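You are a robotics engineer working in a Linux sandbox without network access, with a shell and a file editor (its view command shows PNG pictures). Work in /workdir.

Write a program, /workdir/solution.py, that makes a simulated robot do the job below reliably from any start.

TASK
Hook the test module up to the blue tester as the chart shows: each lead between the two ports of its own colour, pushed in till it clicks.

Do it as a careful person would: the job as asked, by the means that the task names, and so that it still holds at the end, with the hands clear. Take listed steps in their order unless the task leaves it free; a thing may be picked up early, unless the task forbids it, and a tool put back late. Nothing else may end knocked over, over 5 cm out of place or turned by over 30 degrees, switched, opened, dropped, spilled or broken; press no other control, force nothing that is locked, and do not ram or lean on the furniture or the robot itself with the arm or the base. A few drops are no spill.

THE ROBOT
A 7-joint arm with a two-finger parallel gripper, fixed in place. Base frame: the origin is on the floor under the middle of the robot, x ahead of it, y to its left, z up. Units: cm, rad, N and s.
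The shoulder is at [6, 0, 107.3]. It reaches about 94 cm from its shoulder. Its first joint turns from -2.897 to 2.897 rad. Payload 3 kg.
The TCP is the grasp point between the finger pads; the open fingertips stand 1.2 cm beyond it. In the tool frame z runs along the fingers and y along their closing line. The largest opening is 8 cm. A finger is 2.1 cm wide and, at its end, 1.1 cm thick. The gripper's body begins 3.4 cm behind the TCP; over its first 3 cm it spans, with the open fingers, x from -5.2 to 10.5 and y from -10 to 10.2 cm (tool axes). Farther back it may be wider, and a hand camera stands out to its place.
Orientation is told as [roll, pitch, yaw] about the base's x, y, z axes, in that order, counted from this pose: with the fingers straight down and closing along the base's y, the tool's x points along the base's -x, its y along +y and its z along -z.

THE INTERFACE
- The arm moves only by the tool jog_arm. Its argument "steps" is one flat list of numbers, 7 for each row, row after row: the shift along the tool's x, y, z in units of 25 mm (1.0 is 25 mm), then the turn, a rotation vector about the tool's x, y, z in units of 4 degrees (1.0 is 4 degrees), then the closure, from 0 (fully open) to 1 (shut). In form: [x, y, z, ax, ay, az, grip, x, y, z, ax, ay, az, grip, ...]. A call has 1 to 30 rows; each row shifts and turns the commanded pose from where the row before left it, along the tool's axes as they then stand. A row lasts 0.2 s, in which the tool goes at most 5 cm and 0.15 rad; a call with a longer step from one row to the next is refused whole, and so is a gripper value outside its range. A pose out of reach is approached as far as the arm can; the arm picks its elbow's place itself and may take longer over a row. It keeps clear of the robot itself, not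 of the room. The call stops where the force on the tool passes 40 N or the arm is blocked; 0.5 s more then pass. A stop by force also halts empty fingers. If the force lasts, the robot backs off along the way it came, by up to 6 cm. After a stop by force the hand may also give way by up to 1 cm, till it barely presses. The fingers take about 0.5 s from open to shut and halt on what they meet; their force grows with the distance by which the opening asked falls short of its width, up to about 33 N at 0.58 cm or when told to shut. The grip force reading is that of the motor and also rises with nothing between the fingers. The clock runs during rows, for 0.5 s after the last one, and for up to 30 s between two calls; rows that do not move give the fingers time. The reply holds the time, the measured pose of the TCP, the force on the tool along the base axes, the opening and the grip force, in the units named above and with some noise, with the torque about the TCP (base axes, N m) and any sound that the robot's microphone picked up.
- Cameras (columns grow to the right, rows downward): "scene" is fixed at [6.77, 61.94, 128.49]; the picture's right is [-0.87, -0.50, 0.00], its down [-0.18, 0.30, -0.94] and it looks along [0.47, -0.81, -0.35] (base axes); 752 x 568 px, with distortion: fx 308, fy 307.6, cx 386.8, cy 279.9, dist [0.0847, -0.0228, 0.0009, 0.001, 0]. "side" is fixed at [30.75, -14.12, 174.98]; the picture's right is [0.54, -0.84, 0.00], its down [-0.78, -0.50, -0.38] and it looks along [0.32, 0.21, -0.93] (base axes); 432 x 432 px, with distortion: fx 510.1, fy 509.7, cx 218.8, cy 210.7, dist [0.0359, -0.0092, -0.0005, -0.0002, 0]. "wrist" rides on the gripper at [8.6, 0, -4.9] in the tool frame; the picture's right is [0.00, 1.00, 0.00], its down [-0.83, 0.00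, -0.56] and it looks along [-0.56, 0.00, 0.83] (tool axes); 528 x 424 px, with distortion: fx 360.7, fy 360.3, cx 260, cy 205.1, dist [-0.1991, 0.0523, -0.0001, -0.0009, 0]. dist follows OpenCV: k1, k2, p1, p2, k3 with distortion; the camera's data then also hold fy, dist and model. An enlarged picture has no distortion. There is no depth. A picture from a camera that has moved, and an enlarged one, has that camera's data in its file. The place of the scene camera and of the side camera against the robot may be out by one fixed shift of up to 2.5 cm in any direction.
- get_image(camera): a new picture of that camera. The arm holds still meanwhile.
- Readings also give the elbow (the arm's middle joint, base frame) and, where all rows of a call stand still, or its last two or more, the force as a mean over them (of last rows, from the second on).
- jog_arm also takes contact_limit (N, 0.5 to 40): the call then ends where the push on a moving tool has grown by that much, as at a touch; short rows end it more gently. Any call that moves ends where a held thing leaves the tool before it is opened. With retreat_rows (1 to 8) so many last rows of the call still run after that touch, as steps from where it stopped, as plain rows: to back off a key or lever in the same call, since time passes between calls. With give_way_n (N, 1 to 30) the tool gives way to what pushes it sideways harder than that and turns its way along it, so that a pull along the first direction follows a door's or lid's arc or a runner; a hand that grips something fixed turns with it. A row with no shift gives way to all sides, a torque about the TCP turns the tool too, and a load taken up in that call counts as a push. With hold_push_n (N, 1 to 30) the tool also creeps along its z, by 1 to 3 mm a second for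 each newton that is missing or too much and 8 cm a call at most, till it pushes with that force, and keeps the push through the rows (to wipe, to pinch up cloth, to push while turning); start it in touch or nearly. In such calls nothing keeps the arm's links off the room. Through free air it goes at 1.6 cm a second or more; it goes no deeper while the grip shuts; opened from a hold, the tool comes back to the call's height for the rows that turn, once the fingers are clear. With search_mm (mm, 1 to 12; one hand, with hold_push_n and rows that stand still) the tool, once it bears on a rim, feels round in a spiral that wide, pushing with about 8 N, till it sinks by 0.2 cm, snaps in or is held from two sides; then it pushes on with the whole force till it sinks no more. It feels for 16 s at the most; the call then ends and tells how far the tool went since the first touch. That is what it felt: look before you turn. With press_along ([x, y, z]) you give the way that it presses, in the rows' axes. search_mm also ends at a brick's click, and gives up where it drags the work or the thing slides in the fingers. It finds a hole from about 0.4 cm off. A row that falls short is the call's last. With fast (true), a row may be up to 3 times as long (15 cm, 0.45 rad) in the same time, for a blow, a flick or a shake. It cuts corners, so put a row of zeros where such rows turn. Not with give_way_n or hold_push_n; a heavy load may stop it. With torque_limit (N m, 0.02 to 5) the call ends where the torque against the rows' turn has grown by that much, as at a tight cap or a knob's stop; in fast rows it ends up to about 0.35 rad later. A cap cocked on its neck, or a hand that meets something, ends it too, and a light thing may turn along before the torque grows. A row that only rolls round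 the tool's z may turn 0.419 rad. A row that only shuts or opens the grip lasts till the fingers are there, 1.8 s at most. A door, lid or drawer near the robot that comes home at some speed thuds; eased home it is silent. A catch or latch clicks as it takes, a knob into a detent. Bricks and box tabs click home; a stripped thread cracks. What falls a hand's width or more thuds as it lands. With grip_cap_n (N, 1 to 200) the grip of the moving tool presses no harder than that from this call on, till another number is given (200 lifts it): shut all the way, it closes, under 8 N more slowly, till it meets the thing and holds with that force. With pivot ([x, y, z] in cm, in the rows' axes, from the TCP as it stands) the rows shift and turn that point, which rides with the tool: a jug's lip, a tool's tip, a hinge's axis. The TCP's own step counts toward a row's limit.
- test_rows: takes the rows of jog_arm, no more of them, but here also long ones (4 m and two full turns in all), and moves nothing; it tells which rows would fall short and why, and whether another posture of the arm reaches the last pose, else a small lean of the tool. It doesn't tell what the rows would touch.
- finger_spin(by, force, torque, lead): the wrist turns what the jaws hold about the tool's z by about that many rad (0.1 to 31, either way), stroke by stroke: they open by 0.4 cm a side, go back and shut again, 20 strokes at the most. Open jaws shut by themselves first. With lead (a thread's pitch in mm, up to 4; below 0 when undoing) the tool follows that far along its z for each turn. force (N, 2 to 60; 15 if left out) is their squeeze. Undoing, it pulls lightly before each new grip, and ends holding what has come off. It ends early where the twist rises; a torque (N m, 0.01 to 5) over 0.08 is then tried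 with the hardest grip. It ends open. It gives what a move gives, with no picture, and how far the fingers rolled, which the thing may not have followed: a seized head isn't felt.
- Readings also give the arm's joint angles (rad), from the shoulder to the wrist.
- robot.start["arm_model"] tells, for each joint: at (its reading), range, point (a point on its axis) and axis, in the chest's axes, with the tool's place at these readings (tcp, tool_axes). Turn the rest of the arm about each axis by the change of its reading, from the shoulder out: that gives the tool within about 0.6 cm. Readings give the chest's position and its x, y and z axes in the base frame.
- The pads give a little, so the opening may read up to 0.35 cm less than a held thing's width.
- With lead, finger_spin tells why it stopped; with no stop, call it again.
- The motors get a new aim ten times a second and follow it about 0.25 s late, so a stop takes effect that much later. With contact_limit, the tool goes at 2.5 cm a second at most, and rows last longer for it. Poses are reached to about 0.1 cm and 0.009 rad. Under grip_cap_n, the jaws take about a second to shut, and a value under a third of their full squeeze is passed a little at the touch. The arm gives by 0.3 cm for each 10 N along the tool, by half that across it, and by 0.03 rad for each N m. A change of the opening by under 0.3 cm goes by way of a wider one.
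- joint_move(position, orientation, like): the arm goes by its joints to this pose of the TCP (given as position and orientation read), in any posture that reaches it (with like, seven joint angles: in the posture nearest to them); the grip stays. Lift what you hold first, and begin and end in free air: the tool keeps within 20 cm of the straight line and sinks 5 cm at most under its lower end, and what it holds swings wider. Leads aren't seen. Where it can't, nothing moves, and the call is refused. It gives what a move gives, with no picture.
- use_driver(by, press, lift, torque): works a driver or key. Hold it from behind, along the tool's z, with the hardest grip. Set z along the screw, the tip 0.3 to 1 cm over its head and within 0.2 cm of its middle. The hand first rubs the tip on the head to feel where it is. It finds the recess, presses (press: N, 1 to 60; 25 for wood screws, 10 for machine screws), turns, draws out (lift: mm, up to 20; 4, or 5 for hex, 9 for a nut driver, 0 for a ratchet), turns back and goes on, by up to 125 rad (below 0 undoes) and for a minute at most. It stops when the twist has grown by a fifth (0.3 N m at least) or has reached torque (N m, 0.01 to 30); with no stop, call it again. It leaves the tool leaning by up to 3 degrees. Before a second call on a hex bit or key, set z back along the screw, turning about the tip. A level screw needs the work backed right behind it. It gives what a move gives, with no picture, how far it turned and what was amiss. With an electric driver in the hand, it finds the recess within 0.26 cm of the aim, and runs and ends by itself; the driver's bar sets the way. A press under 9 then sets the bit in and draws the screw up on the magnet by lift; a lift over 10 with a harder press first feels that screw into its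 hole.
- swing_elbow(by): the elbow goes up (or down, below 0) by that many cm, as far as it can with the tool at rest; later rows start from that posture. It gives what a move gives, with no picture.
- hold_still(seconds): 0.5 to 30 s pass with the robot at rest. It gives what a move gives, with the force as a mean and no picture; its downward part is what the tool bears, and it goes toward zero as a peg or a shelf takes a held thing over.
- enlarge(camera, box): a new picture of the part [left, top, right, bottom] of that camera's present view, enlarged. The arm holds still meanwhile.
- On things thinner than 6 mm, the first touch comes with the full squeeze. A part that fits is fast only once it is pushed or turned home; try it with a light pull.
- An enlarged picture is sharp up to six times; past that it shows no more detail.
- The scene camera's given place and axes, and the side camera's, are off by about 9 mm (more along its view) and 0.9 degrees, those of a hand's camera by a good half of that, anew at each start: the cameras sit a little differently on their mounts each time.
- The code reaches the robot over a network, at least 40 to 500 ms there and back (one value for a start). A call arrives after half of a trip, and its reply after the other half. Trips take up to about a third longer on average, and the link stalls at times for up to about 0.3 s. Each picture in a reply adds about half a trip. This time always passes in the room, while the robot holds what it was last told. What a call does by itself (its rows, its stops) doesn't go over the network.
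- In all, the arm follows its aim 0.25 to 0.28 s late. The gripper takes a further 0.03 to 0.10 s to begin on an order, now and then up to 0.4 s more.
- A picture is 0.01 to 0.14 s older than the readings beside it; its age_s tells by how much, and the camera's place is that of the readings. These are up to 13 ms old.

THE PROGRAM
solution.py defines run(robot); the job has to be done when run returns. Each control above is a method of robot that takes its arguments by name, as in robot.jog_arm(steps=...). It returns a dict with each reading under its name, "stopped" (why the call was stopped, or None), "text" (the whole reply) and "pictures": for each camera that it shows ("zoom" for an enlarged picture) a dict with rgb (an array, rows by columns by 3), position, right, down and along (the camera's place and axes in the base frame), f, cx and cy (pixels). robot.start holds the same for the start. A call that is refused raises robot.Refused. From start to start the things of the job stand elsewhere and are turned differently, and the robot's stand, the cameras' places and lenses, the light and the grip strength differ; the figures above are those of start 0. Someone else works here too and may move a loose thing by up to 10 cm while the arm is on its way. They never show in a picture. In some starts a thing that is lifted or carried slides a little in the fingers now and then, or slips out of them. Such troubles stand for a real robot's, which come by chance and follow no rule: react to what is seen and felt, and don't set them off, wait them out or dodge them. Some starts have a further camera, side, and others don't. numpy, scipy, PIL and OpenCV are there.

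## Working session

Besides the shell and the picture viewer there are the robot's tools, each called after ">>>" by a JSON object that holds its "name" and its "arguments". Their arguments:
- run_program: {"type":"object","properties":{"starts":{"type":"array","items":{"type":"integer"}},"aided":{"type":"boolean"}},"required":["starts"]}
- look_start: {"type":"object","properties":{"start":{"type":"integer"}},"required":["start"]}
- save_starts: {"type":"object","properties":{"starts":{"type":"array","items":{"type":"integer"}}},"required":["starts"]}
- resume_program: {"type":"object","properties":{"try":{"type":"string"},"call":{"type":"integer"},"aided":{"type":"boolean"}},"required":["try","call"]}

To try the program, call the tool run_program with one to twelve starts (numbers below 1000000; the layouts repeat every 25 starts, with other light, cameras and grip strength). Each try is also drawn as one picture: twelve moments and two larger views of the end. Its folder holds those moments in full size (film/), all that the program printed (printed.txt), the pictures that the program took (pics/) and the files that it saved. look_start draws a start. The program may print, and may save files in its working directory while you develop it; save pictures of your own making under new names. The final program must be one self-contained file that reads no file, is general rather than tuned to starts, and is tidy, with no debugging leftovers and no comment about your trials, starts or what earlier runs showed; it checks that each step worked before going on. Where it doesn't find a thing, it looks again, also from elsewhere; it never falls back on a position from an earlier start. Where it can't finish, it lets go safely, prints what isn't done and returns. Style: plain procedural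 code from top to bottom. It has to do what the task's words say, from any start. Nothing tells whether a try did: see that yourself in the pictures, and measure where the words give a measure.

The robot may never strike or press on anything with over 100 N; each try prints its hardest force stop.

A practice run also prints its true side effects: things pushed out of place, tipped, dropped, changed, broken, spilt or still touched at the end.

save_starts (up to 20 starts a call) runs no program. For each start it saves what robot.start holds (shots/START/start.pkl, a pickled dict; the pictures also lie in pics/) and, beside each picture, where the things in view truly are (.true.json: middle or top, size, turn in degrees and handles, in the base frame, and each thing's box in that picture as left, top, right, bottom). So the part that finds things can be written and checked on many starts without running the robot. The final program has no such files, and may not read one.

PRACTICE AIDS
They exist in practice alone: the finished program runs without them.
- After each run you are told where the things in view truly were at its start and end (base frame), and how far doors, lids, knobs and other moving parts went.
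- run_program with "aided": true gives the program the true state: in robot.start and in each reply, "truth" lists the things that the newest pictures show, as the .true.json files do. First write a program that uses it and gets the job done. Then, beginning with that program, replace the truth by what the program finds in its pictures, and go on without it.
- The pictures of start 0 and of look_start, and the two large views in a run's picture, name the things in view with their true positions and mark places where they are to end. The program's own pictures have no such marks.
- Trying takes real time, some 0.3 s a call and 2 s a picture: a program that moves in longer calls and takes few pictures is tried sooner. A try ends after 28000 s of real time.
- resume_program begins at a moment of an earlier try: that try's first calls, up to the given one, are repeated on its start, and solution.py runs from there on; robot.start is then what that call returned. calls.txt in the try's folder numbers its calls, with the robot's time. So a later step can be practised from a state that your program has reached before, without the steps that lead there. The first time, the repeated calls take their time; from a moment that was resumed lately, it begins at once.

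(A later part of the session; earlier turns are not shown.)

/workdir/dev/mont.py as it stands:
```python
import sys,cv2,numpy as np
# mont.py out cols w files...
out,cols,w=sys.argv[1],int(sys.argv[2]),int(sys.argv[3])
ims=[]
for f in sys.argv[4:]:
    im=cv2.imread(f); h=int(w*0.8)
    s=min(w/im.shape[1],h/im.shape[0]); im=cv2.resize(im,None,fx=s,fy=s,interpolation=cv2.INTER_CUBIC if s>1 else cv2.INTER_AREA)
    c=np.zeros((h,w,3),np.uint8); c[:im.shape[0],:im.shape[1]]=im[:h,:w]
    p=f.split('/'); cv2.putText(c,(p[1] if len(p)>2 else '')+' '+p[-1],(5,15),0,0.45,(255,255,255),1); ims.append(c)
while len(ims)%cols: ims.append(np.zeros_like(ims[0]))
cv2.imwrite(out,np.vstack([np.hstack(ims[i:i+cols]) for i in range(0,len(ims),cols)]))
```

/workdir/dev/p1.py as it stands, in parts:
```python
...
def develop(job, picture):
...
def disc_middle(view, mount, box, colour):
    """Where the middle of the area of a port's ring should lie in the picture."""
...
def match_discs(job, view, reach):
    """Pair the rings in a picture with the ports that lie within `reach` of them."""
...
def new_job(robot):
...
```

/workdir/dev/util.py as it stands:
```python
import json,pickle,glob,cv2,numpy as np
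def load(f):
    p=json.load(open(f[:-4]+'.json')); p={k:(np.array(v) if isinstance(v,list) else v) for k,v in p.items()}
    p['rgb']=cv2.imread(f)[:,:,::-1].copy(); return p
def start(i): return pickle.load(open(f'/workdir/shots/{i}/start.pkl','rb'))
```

>>> {"name": "run_program", "arguments": {"starts": [4,5,7,8,10,12,13,14,16,18,20,24]}}

```text
start 4: the program ran to its end; ended at 40 s after 26 calls; force stops 0; side effects: none; picture: runs/008_start4/film.png
truly, at the start (base frame, cm): red lead middle [39.1, 39.4, 74.4]; red plug middle [16.4, 58.8, 75.0], turned -136.0 degrees; red plug middle [61.7, 20.0, 75.0], turned -134.0 degrees; black lead middle [46.0, 44.2, 74.4]; black plug middle [24.8, 65.1, 75.0], turned -136.0 degrees; black plug middle [67.9, 24.1, 75.0], turned -132.0 degrees; yellow lead middle [38.0, 59.2, 74.4]; yellow plug middle [18.5, 81.2, 74.8], turned 41.0 degrees; yellow plug middle [57.4, 37.4, 74.8], turned 31.0 degrees; blue lead middle [43.0, 53.6, 74.6]; blue plug middle [21.0, 73.1, 74.8], turned 39.0 degrees; blue plug middle [64.8, 33.8, 74.8], turned -135.0 degrees
truly, at the end (base frame, cm): red lead middle [39.1, 39.4, 74.4]; red plug middle [16.4, 58.8, 75.0], turned -136.0 degrees; red plug middle [61.7, 20.0, 75.0], turned -134.0 degrees; black lead middle [46.0, 44.2, 74.4]; black plug middle [24.8, 65.1, 75.0], turned -136.0 degrees; black plug middle [67.9, 24.1, 75.0], turned -132.0 degrees; yellow lead middle [38.0, 59.2, 74.4]; yellow plug middle [18.5, 81.2, 74.8], turned 41.0 degrees; yellow plug middle [57.4, 37.4, 74.8], turned 31.0 degrees; blue lead middle [43.0, 53.6, 74.6]; blue plug middle [21.0, 73.1, 74.8], turned 39.0 degrees; blue plug middle [64.8, 33.8, 74.8], turned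 -135.0 degrees; blue tester middle [63.6, 49.2, 80.5], turned -52.0 degrees
DBG calib [17, 14] 0.136 [ 0.1433  0.0244 -0.2736 -0.0064  0.0036 -0.0013] [(array([57.65, 44.73, 78.76]), np.float64(37.84)), (array([38.13, 73.14, 78.78]), np.float64(49.02))]

start 5: the program ran to its end; ended at 39 s after 26 calls; force stops 0; side effects: none; picture: runs/008_start5/film.png
truly, at the start (base frame, cm): red lead middle [17.1, 39.5, 74.4]; red plug middle [-4.4, 60.1, 75.0], turned -139.0 degrees; red plug middle [38.6, 18.9, 75.0], turned -137.0 degrees; black lead middle [25.3, 36.5, 74.4]; black plug middle [4.3, 57.6, 75.0], turned -141.0 degrees; black plug middle [46.4, 15.4, 75.0], turned -140.0 degrees; yellow lead middle [27.0, 51.3, 74.3]; yellow plug middle [3.3, 68.7, 74.8], turned 53.0 degrees; yellow plug middle [50.9, 34.1, 74.8], turned 53.0 degrees; blue lead middle [42.0, 43.1, 74.3]; blue plug middle [19.6, 62.2, 74.8], turned 47.0 degrees; blue plug middle [66.1, 26.2, 74.8], turned 60.0 degrees; blue tester middle [54.8, 47.4, 80.5], turned -43.0 degrees
truly, at the end (base frame, cm): red lead middle [17.1, 39.5, 74.4]; red plug middle [-4.4, 60.1, 75.0], turned -139.0 degrees; red plug middle [38.6, 18.9, 75.0], turned -137.0 degrees; black lead middle [25.3, 36.5, 74.4]; black plug middle [4.3, 57.6, 75.0], turned -141.0 degrees; black plug middle [46.4, 15.4, 75.0], turned -140.0 degrees; yellow lead middle [27.0, 51.3, 74.3]; yellow plug middle [3.3, 68.7, 74.8], turned 53.0 degrees; yellow plug middle [50.9, 34.1, 74.8], turned 53.0 degrees; blue lead middle [42.0, 43.1, 74.3]; blue plug middle [19.6, 62.2, 74.8], turned 47.0 degrees; blue plug middle [66.1, 26.2, 74.8], turned 60.0 degrees; blue tester middle [54.8, 47.4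, 80.5], turned -43.0 degrees
DBG calib [13, 14] 0.375 [ 0.1884 -0.8968  1.0884 -0.0167  0.      0.0018] [(array([49.62, 41.89, 78.58]), np.float64(46.44)), (array([22.14, 62.98, 78.58]), np.float64(45.68))]

start 7: the program ran to its end; ended at 40 s after 24 calls; force stops 0; side effects: none; picture: runs/008_start7/film.png
truly, at the start (base frame, cm): red lead middle [25.2, 34.0, 74.4]; red plug middle [4.8, 55.6, 75.0], turned -142.0 degrees; red plug middle [45.7, 12.3, 75.0], turned -140.0 degrees; black lead middle [21.9, 41.7, 74.4]; black plug middle [1.9, 63.8, 75.0], turned -143.0 degrees; black plug middle [42.0, 19.7, 75.0], turned -143.0 degrees; yellow lead middle [30.5, 38.4, 74.3]; yellow plug middle [12.7, 61.9, 74.8], turned 39.0 degrees; yellow plug middle [48.5, 15.0, 74.8], turned 39.0 degrees; blue lead middle [38.3, 42.8, 74.3]; blue plug middle [20.2, 66.1, 74.8], turned 40.0 degrees; blue plug middle [56.4, 19.5, 74.8], turned 40.0 degrees; blue tester middle [53.8, 47.0, 80.5], turned -42.0 degrees
truly, at the end (base frame, cm): red lead middle [25.2, 34.0, 74.4]; red plug middle [4.8, 55.6, 75.0], turned -142.0 degrees; red plug middle [45.7, 12.3, 75.0], turned -140.0 degrees; black lead middle [21.9, 41.7, 74.4]; black plug middle [1.9, 63.8, 75.0], turned -143.0 degrees; black plug middle [42.0, 19.7, 75.0], turned -143.0 degrees; yellow lead middle [30.5, 38.4, 74.3]; yellow plug middle [12.7, 61.9, 74.8], turned 39.0 degrees; yellow plug middle [48.5, 15.0, 74.8], turned 39.0 degrees; blue lead middle [38.3, 42.8, 74.3]; blue plug middle [20.2, 66.1, 74.8], turned 40.0 degrees; blue plug middle [56.4, 19.5, 74.8], turned 40.0 degrees; blue tester middle [53.8, 47.0, 80.5], turned -42.0 degrees
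DBG calib [16, 13] 0.376 [ 0.2008 -0.005   0.1277 -0.0108 -0.0018 -0.0007] [(array([26.76, 68.16, 78.76]), np.float64(48.02)), (array([48.68, 41.44, 78.77]), np.float64(47.52))]

start 8: the program ran to its end; ended at 43 s after 26 calls; force stops 0; side effects: none; picture: runs/008_start8/film.png
truly, at the start (base frame, cm): red lead middle [23.7, 53.3, 74.5]; red plug middle [2.6, 74.2, 75.0], turned 162.0 degrees; red plug middle [42.6, 30.8, 75.0], turned -164.0 degrees; black lead middle [38.3, 36.6, 74.7]; black plug middle [30.2, 65.1, 75.0], turned -77.0 degrees; black plug middle [52.6, 11.2, 75.0], turned -144.0 degrees; yellow lead middle [38.6, 40.3, 74.3]; yellow plug middle [19.1, 62.4, 74.8], turned 45.0 degrees; yellow plug middle [58.1, 18.3, 74.8], turned 44.0 degrees; blue lead middle [48.3, 41.5, 74.3]; blue plug middle [26.6, 61.4, 74.8], turned 63.0 degrees; blue plug middle [70.1, 21.5, 74.8], turned 51.0 degrees
truly, at the end (base frame, cm): red lead middle [23.7, 53.3, 74.5]; red plug middle [2.6, 74.2, 75.0], turned 162.0 degrees; red plug middle [42.6, 30.8, 75.0], turned -164.0 degrees; black lead middle [38.3, 36.6, 74.7]; black plug middle [30.2, 65.1, 75.0], turned -77.0 degrees; black plug middle [52.6, 11.2, 75.0], turned -144.0 degrees; yellow lead middle [38.6, 40.3, 74.3]; yellow plug middle [19.1, 62.4, 74.8], turned 45.0 degrees; yellow plug middle [58.1, 18.3, 74.8], turned 44.0 degrees; blue lead middle [48.3, 41.5, 74.3]; blue plug middle [26.6, 61.4, 74.8], turned 63.0 degrees; blue plug middle [70.1, 21.5, 74.8], turned 51.0 degrees; blue tester middle [62.0, 46.8, 80.5], turned -43.0 degrees
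DBG calib [16, 13] 0.256 [-0.5153 -0.2852 -0.3678  0.0131  0.0022  0.0029] [(array([56.94, 41.2 , 78.75]), np.float64(47.26)), (array([34.94, 67.47, 78.73]), np.float64(45.88))]

start 10: the program ran to its end; ended at 41 s after 26 calls; force stops 0; side effects: none; picture: runs/008_start10/film.png
truly, at the start (base frame, cm): red lead middle [20.2, 54.0, 74.5]; red plug middle [3.6, 78.7, 75.0], turned -138.0 degrees; red plug middle [37.1, 29.5, 75.0], turned -152.0 degrees; black lead middle [40.6, 44.4, 74.7]; black plug middle [16.7, 62.1, 75.0], turned -124.0 degrees; black plug middle [61.7, 23.6, 75.0], turned 36.0 degrees; yellow lead middle [27.0, 51.2, 74.3]; yellow plug middle [4.9, 70.8, 74.8], turned 55.0 degrees; yellow plug middle [49.0, 31.6, 74.8], turned 54.0 degrees; blue lead middle [33.6, 51.8, 74.3]; blue plug middle [11.7, 71.5, 74.8], turned 54.0 degrees; blue plug middle [56.5, 33.4, 74.8], turned 59.0 degrees
truly, at the end (base frame, cm): red lead middle [20.2, 54.0, 74.5]; red plug middle [3.6, 78.7, 75.0], turned -138.0 degrees; red plug middle [37.1, 29.5, 75.0], turned -152.0 degrees; black lead middle [40.6, 44.4, 74.7]; black plug middle [16.7, 62.1, 75.0], turned -124.0 degrees; black plug middle [61.7, 23.6, 75.0], turned 36.0 degrees; yellow lead middle [27.0, 51.2, 74.3]; yellow plug middle [4.9, 70.8, 74.8], turned 55.0 degrees; yellow plug middle [49.0, 31.6, 74.8], turned 54.0 degrees; blue lead middle [33.6, 51.8, 74.3]; blue plug middle [11.7, 71.5, 74.8], turned 54.0 degrees; blue plug middle [56.5, 33.4, 74.8], turned 59.0 degrees
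DBG calib [15, 15] 0.164 [ 0.3881 -0.0221  0.1175 -0.0055  0.0097 -0.0176] [(array([25.  , 68.44, 78.73]), np.float64(48.2)), (array([50.08, 46.36, 78.72]), np.float64(30.65))]

start 12: the program ran to its end; ended at 45 s after 28 calls; force stops 0; side effects: none; picture: runs/008_start12/film.png
truly, at the start (base frame, cm): red lead middle [31.4, 55.0, 74.4]; red plug middle [11.9, 77.4, 75.0], turned -145.0 degrees; red plug middle [51.0, 32.5, 75.0], turned -143.0 degrees; black lead middle [36.7, 42.3, 74.4]; black plug middle [14.3, 62.0, 75.0], turned -137.0 degrees; black plug middle [59.1, 22.6, 75.0], turned -136.0 degrees; yellow lead middle [37.3, 57.5, 74.4]; yellow plug middle [17.0, 78.9, 74.8], turned 47.0 degrees; yellow plug middle [55.0, 34.3, 74.9], turned -64.0 degrees; blue lead middle [42.5, 49.9, 74.3]; blue plug middle [21.0, 70.0, 74.8], turned 49.0 degrees; blue plug middle [64.1, 30.0, 74.8], turned 43.0 degrees
truly, at the end (base frame, cm): red lead middle [31.4, 55.0, 74.4]; red plug middle [11.9, 77.4, 75.0], turned -145.0 degrees; red plug middle [51.0, 32.5, 75.0], turned -143.0 degrees; black lead middle [36.7, 42.3, 74.4]; black plug middle [14.3, 62.0, 75.0], turned -137.0 degrees; black plug middle [59.1, 22.6, 75.0], turned -136.0 degrees; yellow lead middle [37.3, 57.5, 74.4]; yellow plug middle [17.0, 78.9, 74.8], turned 47.0 degrees; yellow plug middle [55.0, 34.3, 74.9], turned -64.0 degrees; blue lead middle [42.5, 49.9, 74.3]; blue plug middle [21.0, 70.0, 74.8], turned 49.0 degrees; blue plug middle [64.1, 30.0, 74.8], turned 43.0 degrees; blue tester middle [67.5, 52.0, 80.5], turned -48.0 degrees
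DBG calib [15, 15] 0.175 [-4.022e-01 -6.566e-01  4.991e-01  4.900e-03  3.000e-04 -4.000e-03] [(array([61.83, 47.07, 78.73]), np.float64(41.7)), (array([38.18, 71.85, 78.73]), np.float64(50.17))]

start 13: the program ran to its end; ended at 39 s after 26 calls; force stops 0; side effects: none; picture: runs/008_start13/film.png
truly, at the start (base frame, cm): red lead middle [32.2, 39.7, 74.4]; red plug middle [13.3, 62.6, 75.0], turned -60.0 degrees; red plug middle [52.4, 17.8, 75.0], turned -145.0 degrees; black lead middle [19.7, 41.1, 74.4]; black plug middle [-1.4, 62.2, 75.0], turned -141.0 degrees; black plug middle [40.8, 20.1, 75.0], turned -140.0 degrees; yellow lead middle [26.2, 54.6, 74.4]; yellow plug middle [7.9, 77.2, 74.8], turned 33.0 degrees; yellow plug middle [50.2, 40.7, 74.9], turned -1.0 degrees; blue lead middle [26.8, 50.9, 74.4]; blue plug middle [2.9, 68.1, 74.8], turned 55.0 degrees; blue plug middle [50.5, 33.6, 74.8], turned 49.0 degrees; blue tester middle [56.3, 47.7, 80.5], turned -41.0 degrees
truly, at the end (base frame, cm): red lead middle [32.2, 39.7, 74.4]; red plug middle [13.3, 62.6, 75.0], turned -60.0 degrees; red plug middle [52.4, 17.8, 75.0], turned -145.0 degrees; black lead middle [19.7, 41.1, 74.4]; black plug middle [-1.4, 62.2, 75.0], turned -141.0 degrees; black plug middle [40.8, 20.1, 75.0], turned -140.0 degrees; yellow lead middle [26.2, 54.6, 74.4]; yellow plug middle [7.9, 77.2, 74.8], turned 33.0 degrees; yellow plug middle [50.2, 40.7, 74.9], turned -1.0 degrees; blue lead middle [26.8, 50.9, 74.4]; blue plug middle [2.9, 68.1, 74.8], turned 55.0 degrees; blue plug middle [50.5, 33.6, 74.8], turned 49.0 degrees; blue tester middle [56.3, 47.7, 80.5], turned -41.0 degrees
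DBG calib [13, 14] 0.362 [ 0.3967  0.1538 -0.6589  0.      0.0026 -0.0023] [(array([51.43, 42.12, 78.7 ]), np.float64(49.15)), (array([23.52, 62.95, 78.68]), np.float64(50.28))]

start 14: the program ran to its end; ended at 51 s after 26 calls; force stops 0; side effects: none; picture: runs/008_start14/film.png
truly, at the start (base frame, cm): red lead middle [51.3, 9.7, 74.6]; red plug middle [49.8, 39.4, 75.0], turned 172.0 degrees; red plug middle [52.7, -20.1, 75.0], turned 4.0 degrees; black lead middle [50.5, -2.7, 74.6]; black plug middle [48.5, 26.9, 75.0], turned 175.0 degrees; black plug middle [51.8, -32.3, 75.0], turned 159.0 degrees; yellow lead middle [65.7, 21.5, 74.3]; yellow plug middle [68.9, 50.8, 74.8], turned -2.0 degrees; yellow plug middle [64.3, -7.9, 74.8], turned 2.0 degrees; blue lead middle [67.1, 0.7, 74.4]; blue plug middle [65.1, 30.1, 74.9], turned -83.0 degrees; blue plug middle [68.5, -28.8, 74.8], turned 4.0 degrees
truly, at the end (base frame, cm): red lead middle [51.3, 9.7, 74.6]; red plug middle [49.8, 39.4, 75.0], turned 172.0 degrees; red plug middle [52.7, -20.1, 75.0], turned 4.0 degrees; black lead middle [50.5, -2.7, 74.6]; black plug middle [48.5, 26.9, 75.0], turned 175.0 degrees; black plug middle [51.8, -32.3, 75.0], turned 159.0 degrees; yellow lead middle [65.7, 21.5, 74.3]; yellow plug middle [68.9, 50.8, 74.8], turned -2.0 degrees; yellow plug middle [64.3, -7.9, 74.8], turned 2.0 degrees; blue lead middle [67.1, 0.7, 74.4]; blue plug middle [65.1, 30.1, 74.9], turned -83.0 degrees; blue plug middle [68.5, -28.8, 74.8], turned 4.0 degrees; blue tester middle [77.9, -4.7, 80.5], turned -92.0 degrees
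DBG calib [17, 14] 0.146 [-0.1715  0.4601  0.5188 -0.0068  0.0009  0.0035] [(array([74.86, 29.12, 78.85]), np.float64(6.95)), (array([70.4 , -4.34, 78.85]), np.float64(-2.42))]

start 16: the program ran to its end; ended at 40 s after 26 calls; force stops 0; side effects: none; picture: runs/008_start16/film.png
truly, at the start (base frame, cm): red lead middle [55.2, 11.9, 74.7]; red plug middle [57.3, 41.7, 75.0], turned 177.0 degrees; red plug middle [54.9, -17.9, 75.0], turned 0.0 degrees; black lead middle [56.3, -7.3, 74.7]; black plug middle [51.4, 21.9, 75.0], turned 175.0 degrees; black plug middle [60.8, -36.5, 75.0], turned 166.0 degrees; yellow lead middle [54.3, -3.6, 74.4]; yellow plug middle [69.3, 20.6, 74.9], turned -119.0 degrees; yellow plug middle [52.1, -31.1, 74.8], turned 18.0 degrees; blue lead middle [63.4, 2.0, 74.3]; blue plug middle [64.6, 31.4, 74.8], turned 2.0 degrees; blue plug middle [62.3, -27.5, 74.8], turned 4.0 degrees
truly, at the end (base frame, cm): red lead middle [55.2, 11.9, 74.7]; red plug middle [57.3, 41.7, 75.0], turned 177.0 degrees; red plug middle [54.9, -17.9, 75.0], turned 0.0 degrees; black lead middle [56.3, -7.3, 74.7]; black plug middle [51.4, 21.9, 75.0], turned 175.0 degrees; black plug middle [60.8, -36.5, 75.0], turned 166.0 degrees; yellow lead middle [54.3, -3.6, 74.4]; yellow plug middle [69.3, 20.6, 74.9], turned -119.0 degrees; yellow plug middle [52.1, -31.1, 74.8], turned 18.0 degrees; blue lead middle [63.4, 2.0, 74.3]; blue plug middle [64.6, 31.4, 74.8], turned 2.0 degrees; blue plug middle [62.3, -27.5, 74.8], turned 4.0 degrees; blue tester middle [74.7, -14.0, 80.5], turned -99.0 degrees
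DBG calib [16, 14] 0.11 [-0.0452  0.4725  1.1531 -0.0064  0.0097  0.003 ] [(array([ 67.26, -12.95,  78.82]), np.float64(-8.54)), (array([71.55, 18.6 , 78.84]), np.float64(9.06))]

start 18: the program ran to its end; ended at 47 s after 28 calls; force stops 0; side effects: none; picture: runs/008_start18/film.png
truly, at the start (base frame, cm): red lead middle [4.0, 45.9, 74.4]; red plug middle [-25.8, 46.2, 75.0], turned -96.0 degrees; red plug middle [33.8, 45.7, 75.0], turned -94.0 degrees; black lead middle [-3.0, 50.5, 74.4]; black plug middle [-32.8, 50.2, 75.0], turned -102.0 degrees; black plug middle [26.7, 49.2, 75.0], turned -111.0 degrees; yellow lead middle [5.2, 54.3, 74.4]; yellow plug middle [-24.0, 54.0, 74.8], turned 85.0 degrees; yellow plug middle [34.4, 55.7, 74.8], turned 89.0 degrees; blue lead middle [15.7, 54.0, 74.3]; blue plug middle [-13.3, 58.0, 74.8], turned 91.0 degrees; blue plug middle [44.7, 49.6, 74.8], turned 80.0 degrees; test module middle [-15.1, 73.8, 78.4], turned 11.0 degrees
truly, at the end (base frame, cm): red lead middle [4.0, 45.9, 74.4]; red plug middle [-25.8, 46.2, 75.0], turned -96.0 degrees; red plug middle [33.8, 45.7, 75.0], turned -94.0 degrees; black lead middle [-3.0, 50.5, 74.4]; black plug middle [-32.8, 50.2, 75.0], turned -102.0 degrees; black plug middle [26.7, 49.2, 75.0], turned -111.0 degrees; yellow lead middle [5.2, 54.3, 74.4]; yellow plug middle [-24.0, 54.0, 74.8], turned 85.0 degrees; yellow plug middle [34.4, 55.7, 74.8], turned 89.0 degrees; blue lead middle [15.7, 54.0, 74.3]; blue plug middle [-13.3, 58.0, 74.8], turned 91.0 degrees; blue plug middle [44.7, 49.6, 74.8], turned 80.0 degrees; blue tester middle [19.9, 73.7, 80.5], turned 2.0 degrees
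DBG calib [17, 14] 0.191 [ 0.2186  0.461  -0.6379  0.0007  0.0007 -0.0044] [(array([-13.89,  67.45,  78.85]), np.float64(-259.34)), (array([20.24, 66.25, 78.84]), np.float64(-267.89))]

start 20: the program ran to its end; ended at 38 s after 26 calls; force stops 0; side effects: none; picture: runs/008_start20/film.png
truly, at the start (base frame, cm): red lead middle [26.2, 55.3, 74.4]; red plug middle [9.2, 79.7, 75.0], turned -152.0 degrees; red plug middle [43.2, 30.8, 75.0], turned -150.0 degrees; black lead middle [28.7, 44.9, 74.4]; black plug middle [9.2, 67.4, 75.0], turned -145.0 degrees; black plug middle [48.2, 22.4, 75.0], turned -144.0 degrees; yellow lead middle [46.0, 51.7, 74.3]; yellow plug middle [21.3, 67.9, 74.8], turned 59.0 degrees; yellow plug middle [70.7, 35.6, 74.8], turned 59.0 degrees; blue lead middle [37.6, 48.2, 74.3]; blue plug middle [15.3, 67.4, 74.9], turned -37.0 degrees; blue plug middle [59.8, 28.8, 74.8], turned 51.0 degrees
truly, at the end (base frame, cm): red lead middle [26.2, 55.3, 74.4]; red plug middle [9.2, 79.7, 75.0], turned -152.0 degrees; red plug middle [43.2, 30.8, 75.0], turned -150.0 degrees; black lead middle [28.7, 44.9, 74.4]; black plug middle [9.2, 67.4, 75.0], turned -145.0 degrees; black plug middle [48.2, 22.4, 75.0], turned -144.0 degrees; yellow lead middle [46.0, 51.7, 74.3]; yellow plug middle [21.3, 67.9, 74.8], turned 59.0 degrees; yellow plug middle [70.7, 35.6, 74.8], turned 59.0 degrees; blue lead middle [37.6, 48.2, 74.3]; blue plug middle [15.3, 67.4, 74.9], turned -37.0 degrees; blue plug middle [59.8, 28.8, 74.8], turned 51.0 degrees; blue tester middle [62.3, 56.3, 80.5], turned -42.0 degrees
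DBG calib [16, 15] 0.205 [ 0.4159  0.5022 -0.7418 -0.0065  0.003  -0.0069] [(array([31.71, 71.63, 78.83]), np.float64(55.48)), (array([57.19, 50.75, 78.84]), np.float64(48.31))]

start 24: the program ran to its end; ended at 49 s after 28 calls; force stops 0; side effects: none; picture: runs/008_start24/film.png
truly, at the start (base frame, cm): red lead middle [34.2, 43.3, 74.4]; red plug middle [13.7, 65.0, 75.0], turned -147.0 degrees; red plug middle [54.7, 21.8, 75.0], turned -142.0 degrees; black lead middle [38.0, 54.2, 74.4]; black plug middle [19.2, 77.4, 75.0], turned -151.0 degrees; black plug middle [56.3, 30.7, 75.0], turned -151.0 degrees; yellow lead middle [54.3, 44.2, 74.6]; yellow plug middle [26.8, 53.3, 74.8], turned 71.0 degrees; yellow plug middle [76.1, 26.5, 74.8], turned -147.0 degrees; blue lead middle [52.0, 45.8, 74.3]; blue plug middle [30.9, 66.3, 74.8], turned 44.0 degrees; blue plug middle [73.0, 25.3, 74.8], turned 46.0 degrees
truly, at the end (base frame, cm): red lead middle [34.2, 43.3, 74.4]; red plug middle [13.7, 65.0, 75.0], turned -147.0 degrees; red plug middle [54.7, 21.8, 75.0], turned -142.0 degrees; black lead middle [38.0, 54.2, 74.4]; black plug middle [19.2, 77.4, 75.0], turned -151.0 degrees; black plug middle [56.3, 30.7, 75.0], turned -151.0 degrees; yellow lead middle [54.3, 44.2, 74.6]; yellow plug middle [26.8, 53.3, 74.8], turned 71.0 degrees; yellow plug middle [76.1, 26.5, 74.8], turned -147.0 degrees; blue lead middle [52.0, 45.8, 74.3]; blue plug middle [30.9, 66.3, 74.8], turned 44.0 degrees; blue plug middle [73.0, 25.3, 74.8], turned 46.0 degrees; blue tester middle [68.6, 48.7, 80.5], turned -46.0 degrees
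DBG calib [16, 13] 0.19 [-0.3409 -0.4363 -0.9536 -0.0081  0.0055  0.0016] [(array([63.11, 43.5 , 78.91]), np.float64(43.93)), (array([42.88, 71.43, 78.91]), np.float64(42.85))]
```

```bash
cd /workdir; python3 dev/mont.py /tmp/m.png 6 330 $(for d in runs/008*; do ls $d/pics/*wrist.png | tail -2 | tac; done)
```

```text
(no output)
```

View /tmp/m.png

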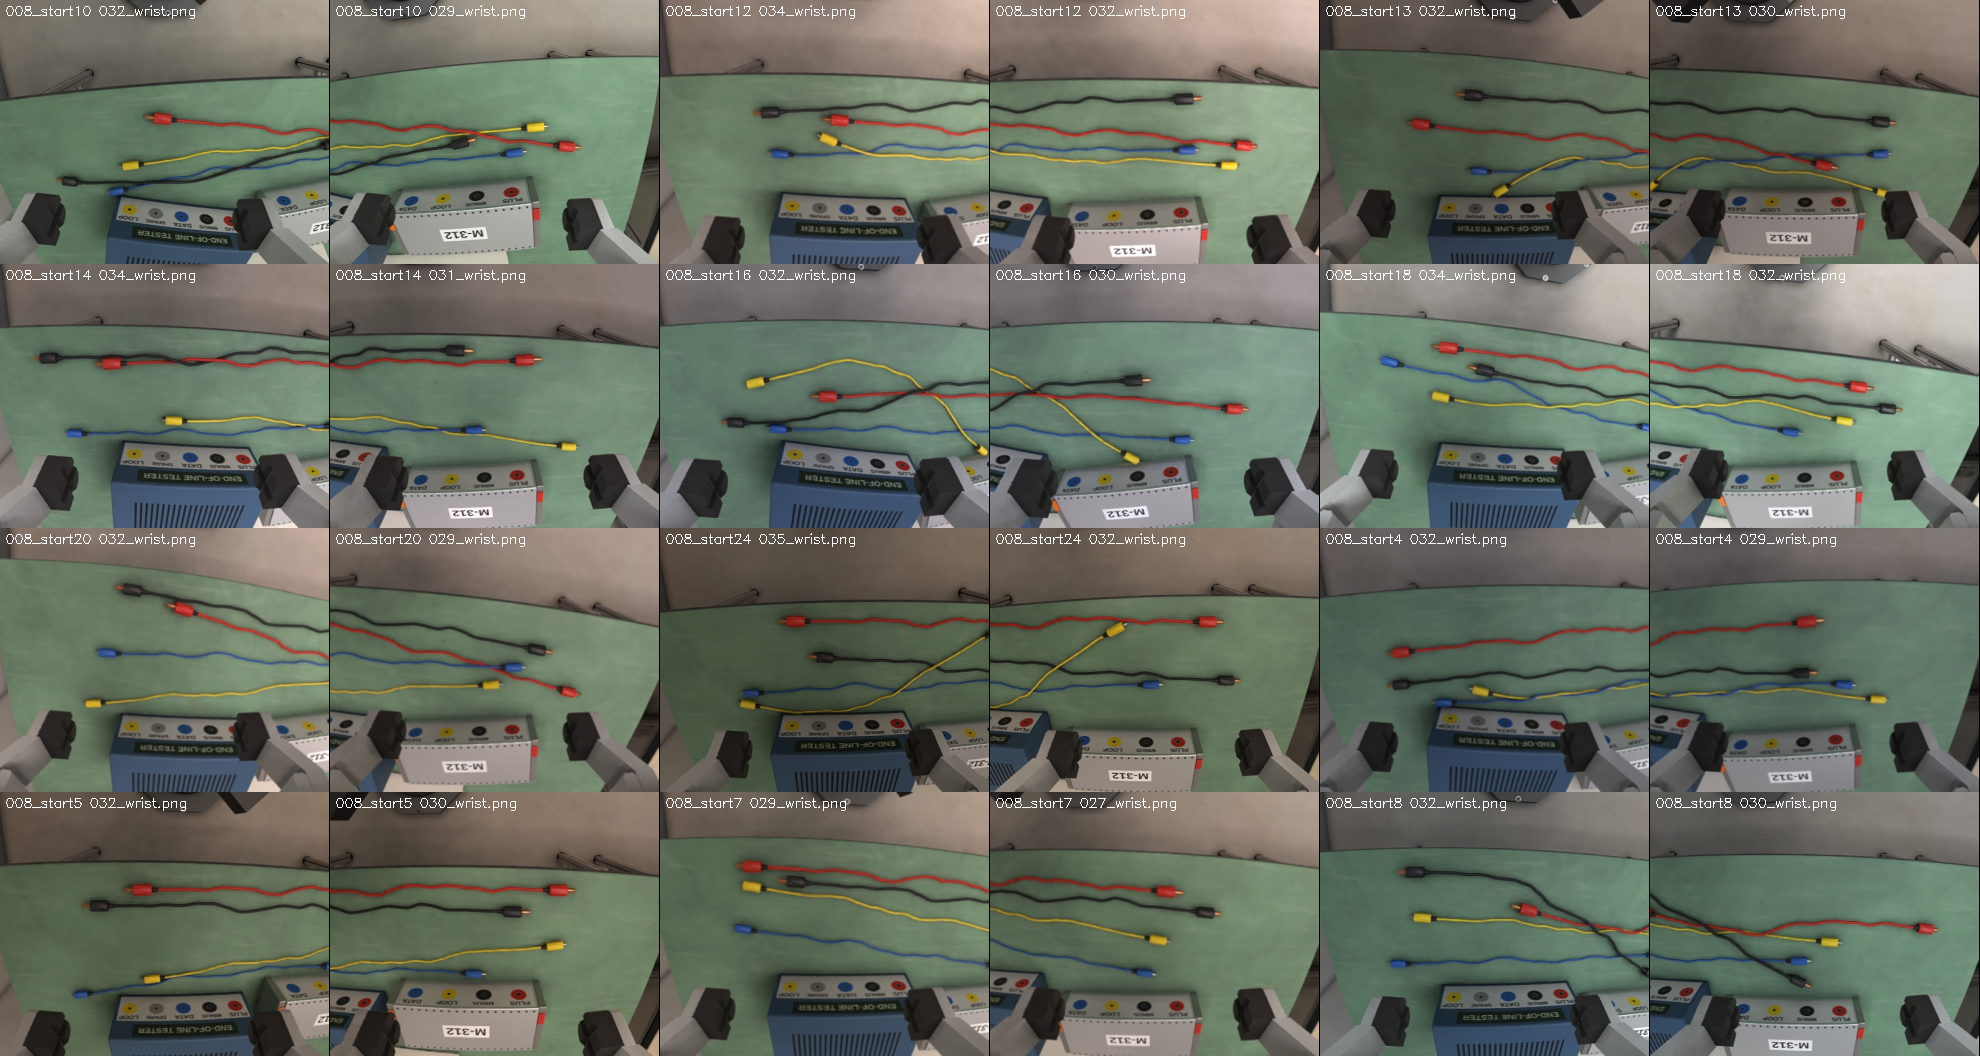

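```bash
cd /workdir; cat > /tmp/a.py <<'E'
import sys; sys.path.insert(0,'dev')
from util import *; from p1 import *
import copy
for i in (5,7,13,24,16,8):
    d=f'runs/008_start{i}'
    job=new_job(SimpleNamespace(start=start(i))); st=pickle.load(open(d+'/state.pkl','rb')); job.mount=st['mount']; job.boxes=st['boxes']
    ps=[load(f) for f in sorted(glob.glob(d+'/pics/*wrist.png'))[1:]]
    vs=[develop(job,p) for p in ps]
    m=sum([match_discs(job,v,3) for v in vs],[])
    kinds=list(job.boxes)
    for mode in ('plain','f','f+k'):
        def res(x):
            o=[]
            for v,k,c,mm in m:
                v=copy.copy(v); v.lens=v.lens.copy(); v.dist=v.dist.copy()
                if mode!='plain': v.lens[0,0]*=1+x[14]; v.lens[1,1]*=1+x[14]
                if mode=='f+k': v.dist[0]+=x[15]; v.lens[:2,2]+=x[16:18]
                j=kinds.index(k); b=SimpleNamespace(kind=k,heading=x[9+4*j],middle=x[6+4*j:9+4*j])
                o+=list(disc_middle(v,x[:6],b,c)-mm)
            return np.r_[o,x[14:]*.01]
        r=least_squares(res,np.concatenate([job.mount]+[np.r_[b.middle,b.heading] for b in job.boxes.values()]+[np.zeros(4)]),x_scale='jac')
        print(i,mode,r.fun.std().round(3),r.x[:3].round(2),r.x[[8,12]].round(2),r.x[14:].round(4))
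        if mode=='plain' and i in(5,7):
            e=r.fun[:-4].reshape(-1,2)
            for v,p in zip(vs,ps):
                ee=np.array([x for x,mm in zip(e,m) if mm[0] is v])
                if len(ee): print('    ',p['age_s'],len(ee),ee.mean(0).round(2),ee.std(0).round(2))
E
python3 /tmp/a.py
```

```text
5 plain 0.473 [ 0.13 -0.84  1.  ] [78.66 78.65] [0. 0. 0. 0.]
     0.088 3 [-0.01 -0.32] [0.04 0.09]
     0.093 4 [-0.14  0.14] [0.07 0.1 ]
     0.107 4 [-0.26 -0.6 ] [0.17 0.1 ]
     0.102 3 [ 0.45 -0.27] [0.05 0.16]
     0.116 4 [-0.46  0.73] [0.17 0.49]
     0.109 3 [ 0.39 -0.37] [0.22 0.12]
     0.093 4 [0.17 0.07] [0.16 0.2 ]
     0.099 3 [-1.33  0.05] [0.06 0.16]
     0.099 3 [-0.46 -0.29] [0.1 0.3]
     0.099 3 [0.81 0.2 ] [0.21 0.11]
     0.116 4 [0.18 0.27] [0.15 0.06]
     0.111 5 [0.49 0.1 ] [0.23 0.28]
5 f 0.465 [ 0.14 -0.71  1.06] [78.77 78.75] [-0.0039  0.      0.      0.    ]
5 f+k 0.463 [ 0.13 -0.72  1.06] [78.76 78.74] [-0.0029 -0.0022 -1.1788 -0.7139]
7 plain 0.26 [0.16 0.01 0.13] [78.78 78.78] [0. 0. 0. 0.]
     0.114 6 [0.21 0.14] [0.1  0.06]
     0.109 4 [-0.54  0.  ] [0.07 0.04]
     0.098 3 [ 0.   -0.13] [0.05 0.09]
     0.112 3 [ 0.06 -0.42] [0.08 0.23]
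     0.101 3 [0.06 0.33] [0.02 0.09]
     0.11 5 [-0.06  0.31] [0.05 0.15]
     0.097 5 [-0.04 -0.14] [0.25 0.17]
     0.115 3 [-0.34 -0.04] [0.02 0.17]
     0.108 3 [ 0.57 -0.04] [0.11 0.11]
     0.089 4 [0.19 0.11] [0.09 0.08]
     0.09 4 [-0.09 -0.26] [0.09 0.11]
7 f 0.26 [0.16 0.03 0.14] [78.79 78.8 ] [-0.0006  0.      0.      0.    ]
7 f+k 0.246 [0.17 0.   0.21] [78.77 78.78] [-1.8000e-03 -7.0000e-04 -8.0230e-01 -2.9777e+00]
13 plain 0.47 [ 0.43  0.23 -0.71] [78.81 78.79] [0. 0. 0. 0.]
13 f 0.464 [ 0.42  0.11 -0.78] [78.71 78.69] [0.004 0.    0.    0.   ]
13 f+k 0.424 [ 0.42  0.16 -0.77] [78.73 78.72] [-5.0000e-04  1.2200e-02  2.7696e+00  3.7779e+00]
24 plain 0.151 [-0.36 -0.56 -0.9 ] [78.82 78.83] [0. 0. 0. 0.]
24 f 0.151 [-0.36 -0.57 -0.91] [78.81 78.82] [0.0004 0.     0.     0.    ]
24 f+k 0.149 [-0.37 -0.57 -0.88] [78.81 78.82] [-0.0007  0.0012 -0.1021 -0.6222]
16 plain 0.108 [-0.05  0.47  1.17] [78.8  78.82] [0. 0. 0. 0.]
16 f 0.107 [-0.05  0.45  1.16] [78.79 78.81] [0.0007 0.     0.     0.    ]
16 f+k 0.102 [-0.06  0.45  1.18] [78.8  78.81] [ 1.0000e-04 -4.0000e-04 -6.7950e-01 -1.2312e+00]
8 plain 0.317 [-0.53 -0.29 -0.36] [78.75 78.73] [0. 0. 0. 0.]
8 f 0.316 [-0.53 -0.3  -0.37] [78.74 78.72] [0.0004 0.     0.     0.    ]
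8 f+k 0.288 [-0.58 -0.31 -0.33] [78.74 78.72] [-1.0000e-03  1.0000e-04 -3.7705e+00 -1.7364e+00]
```

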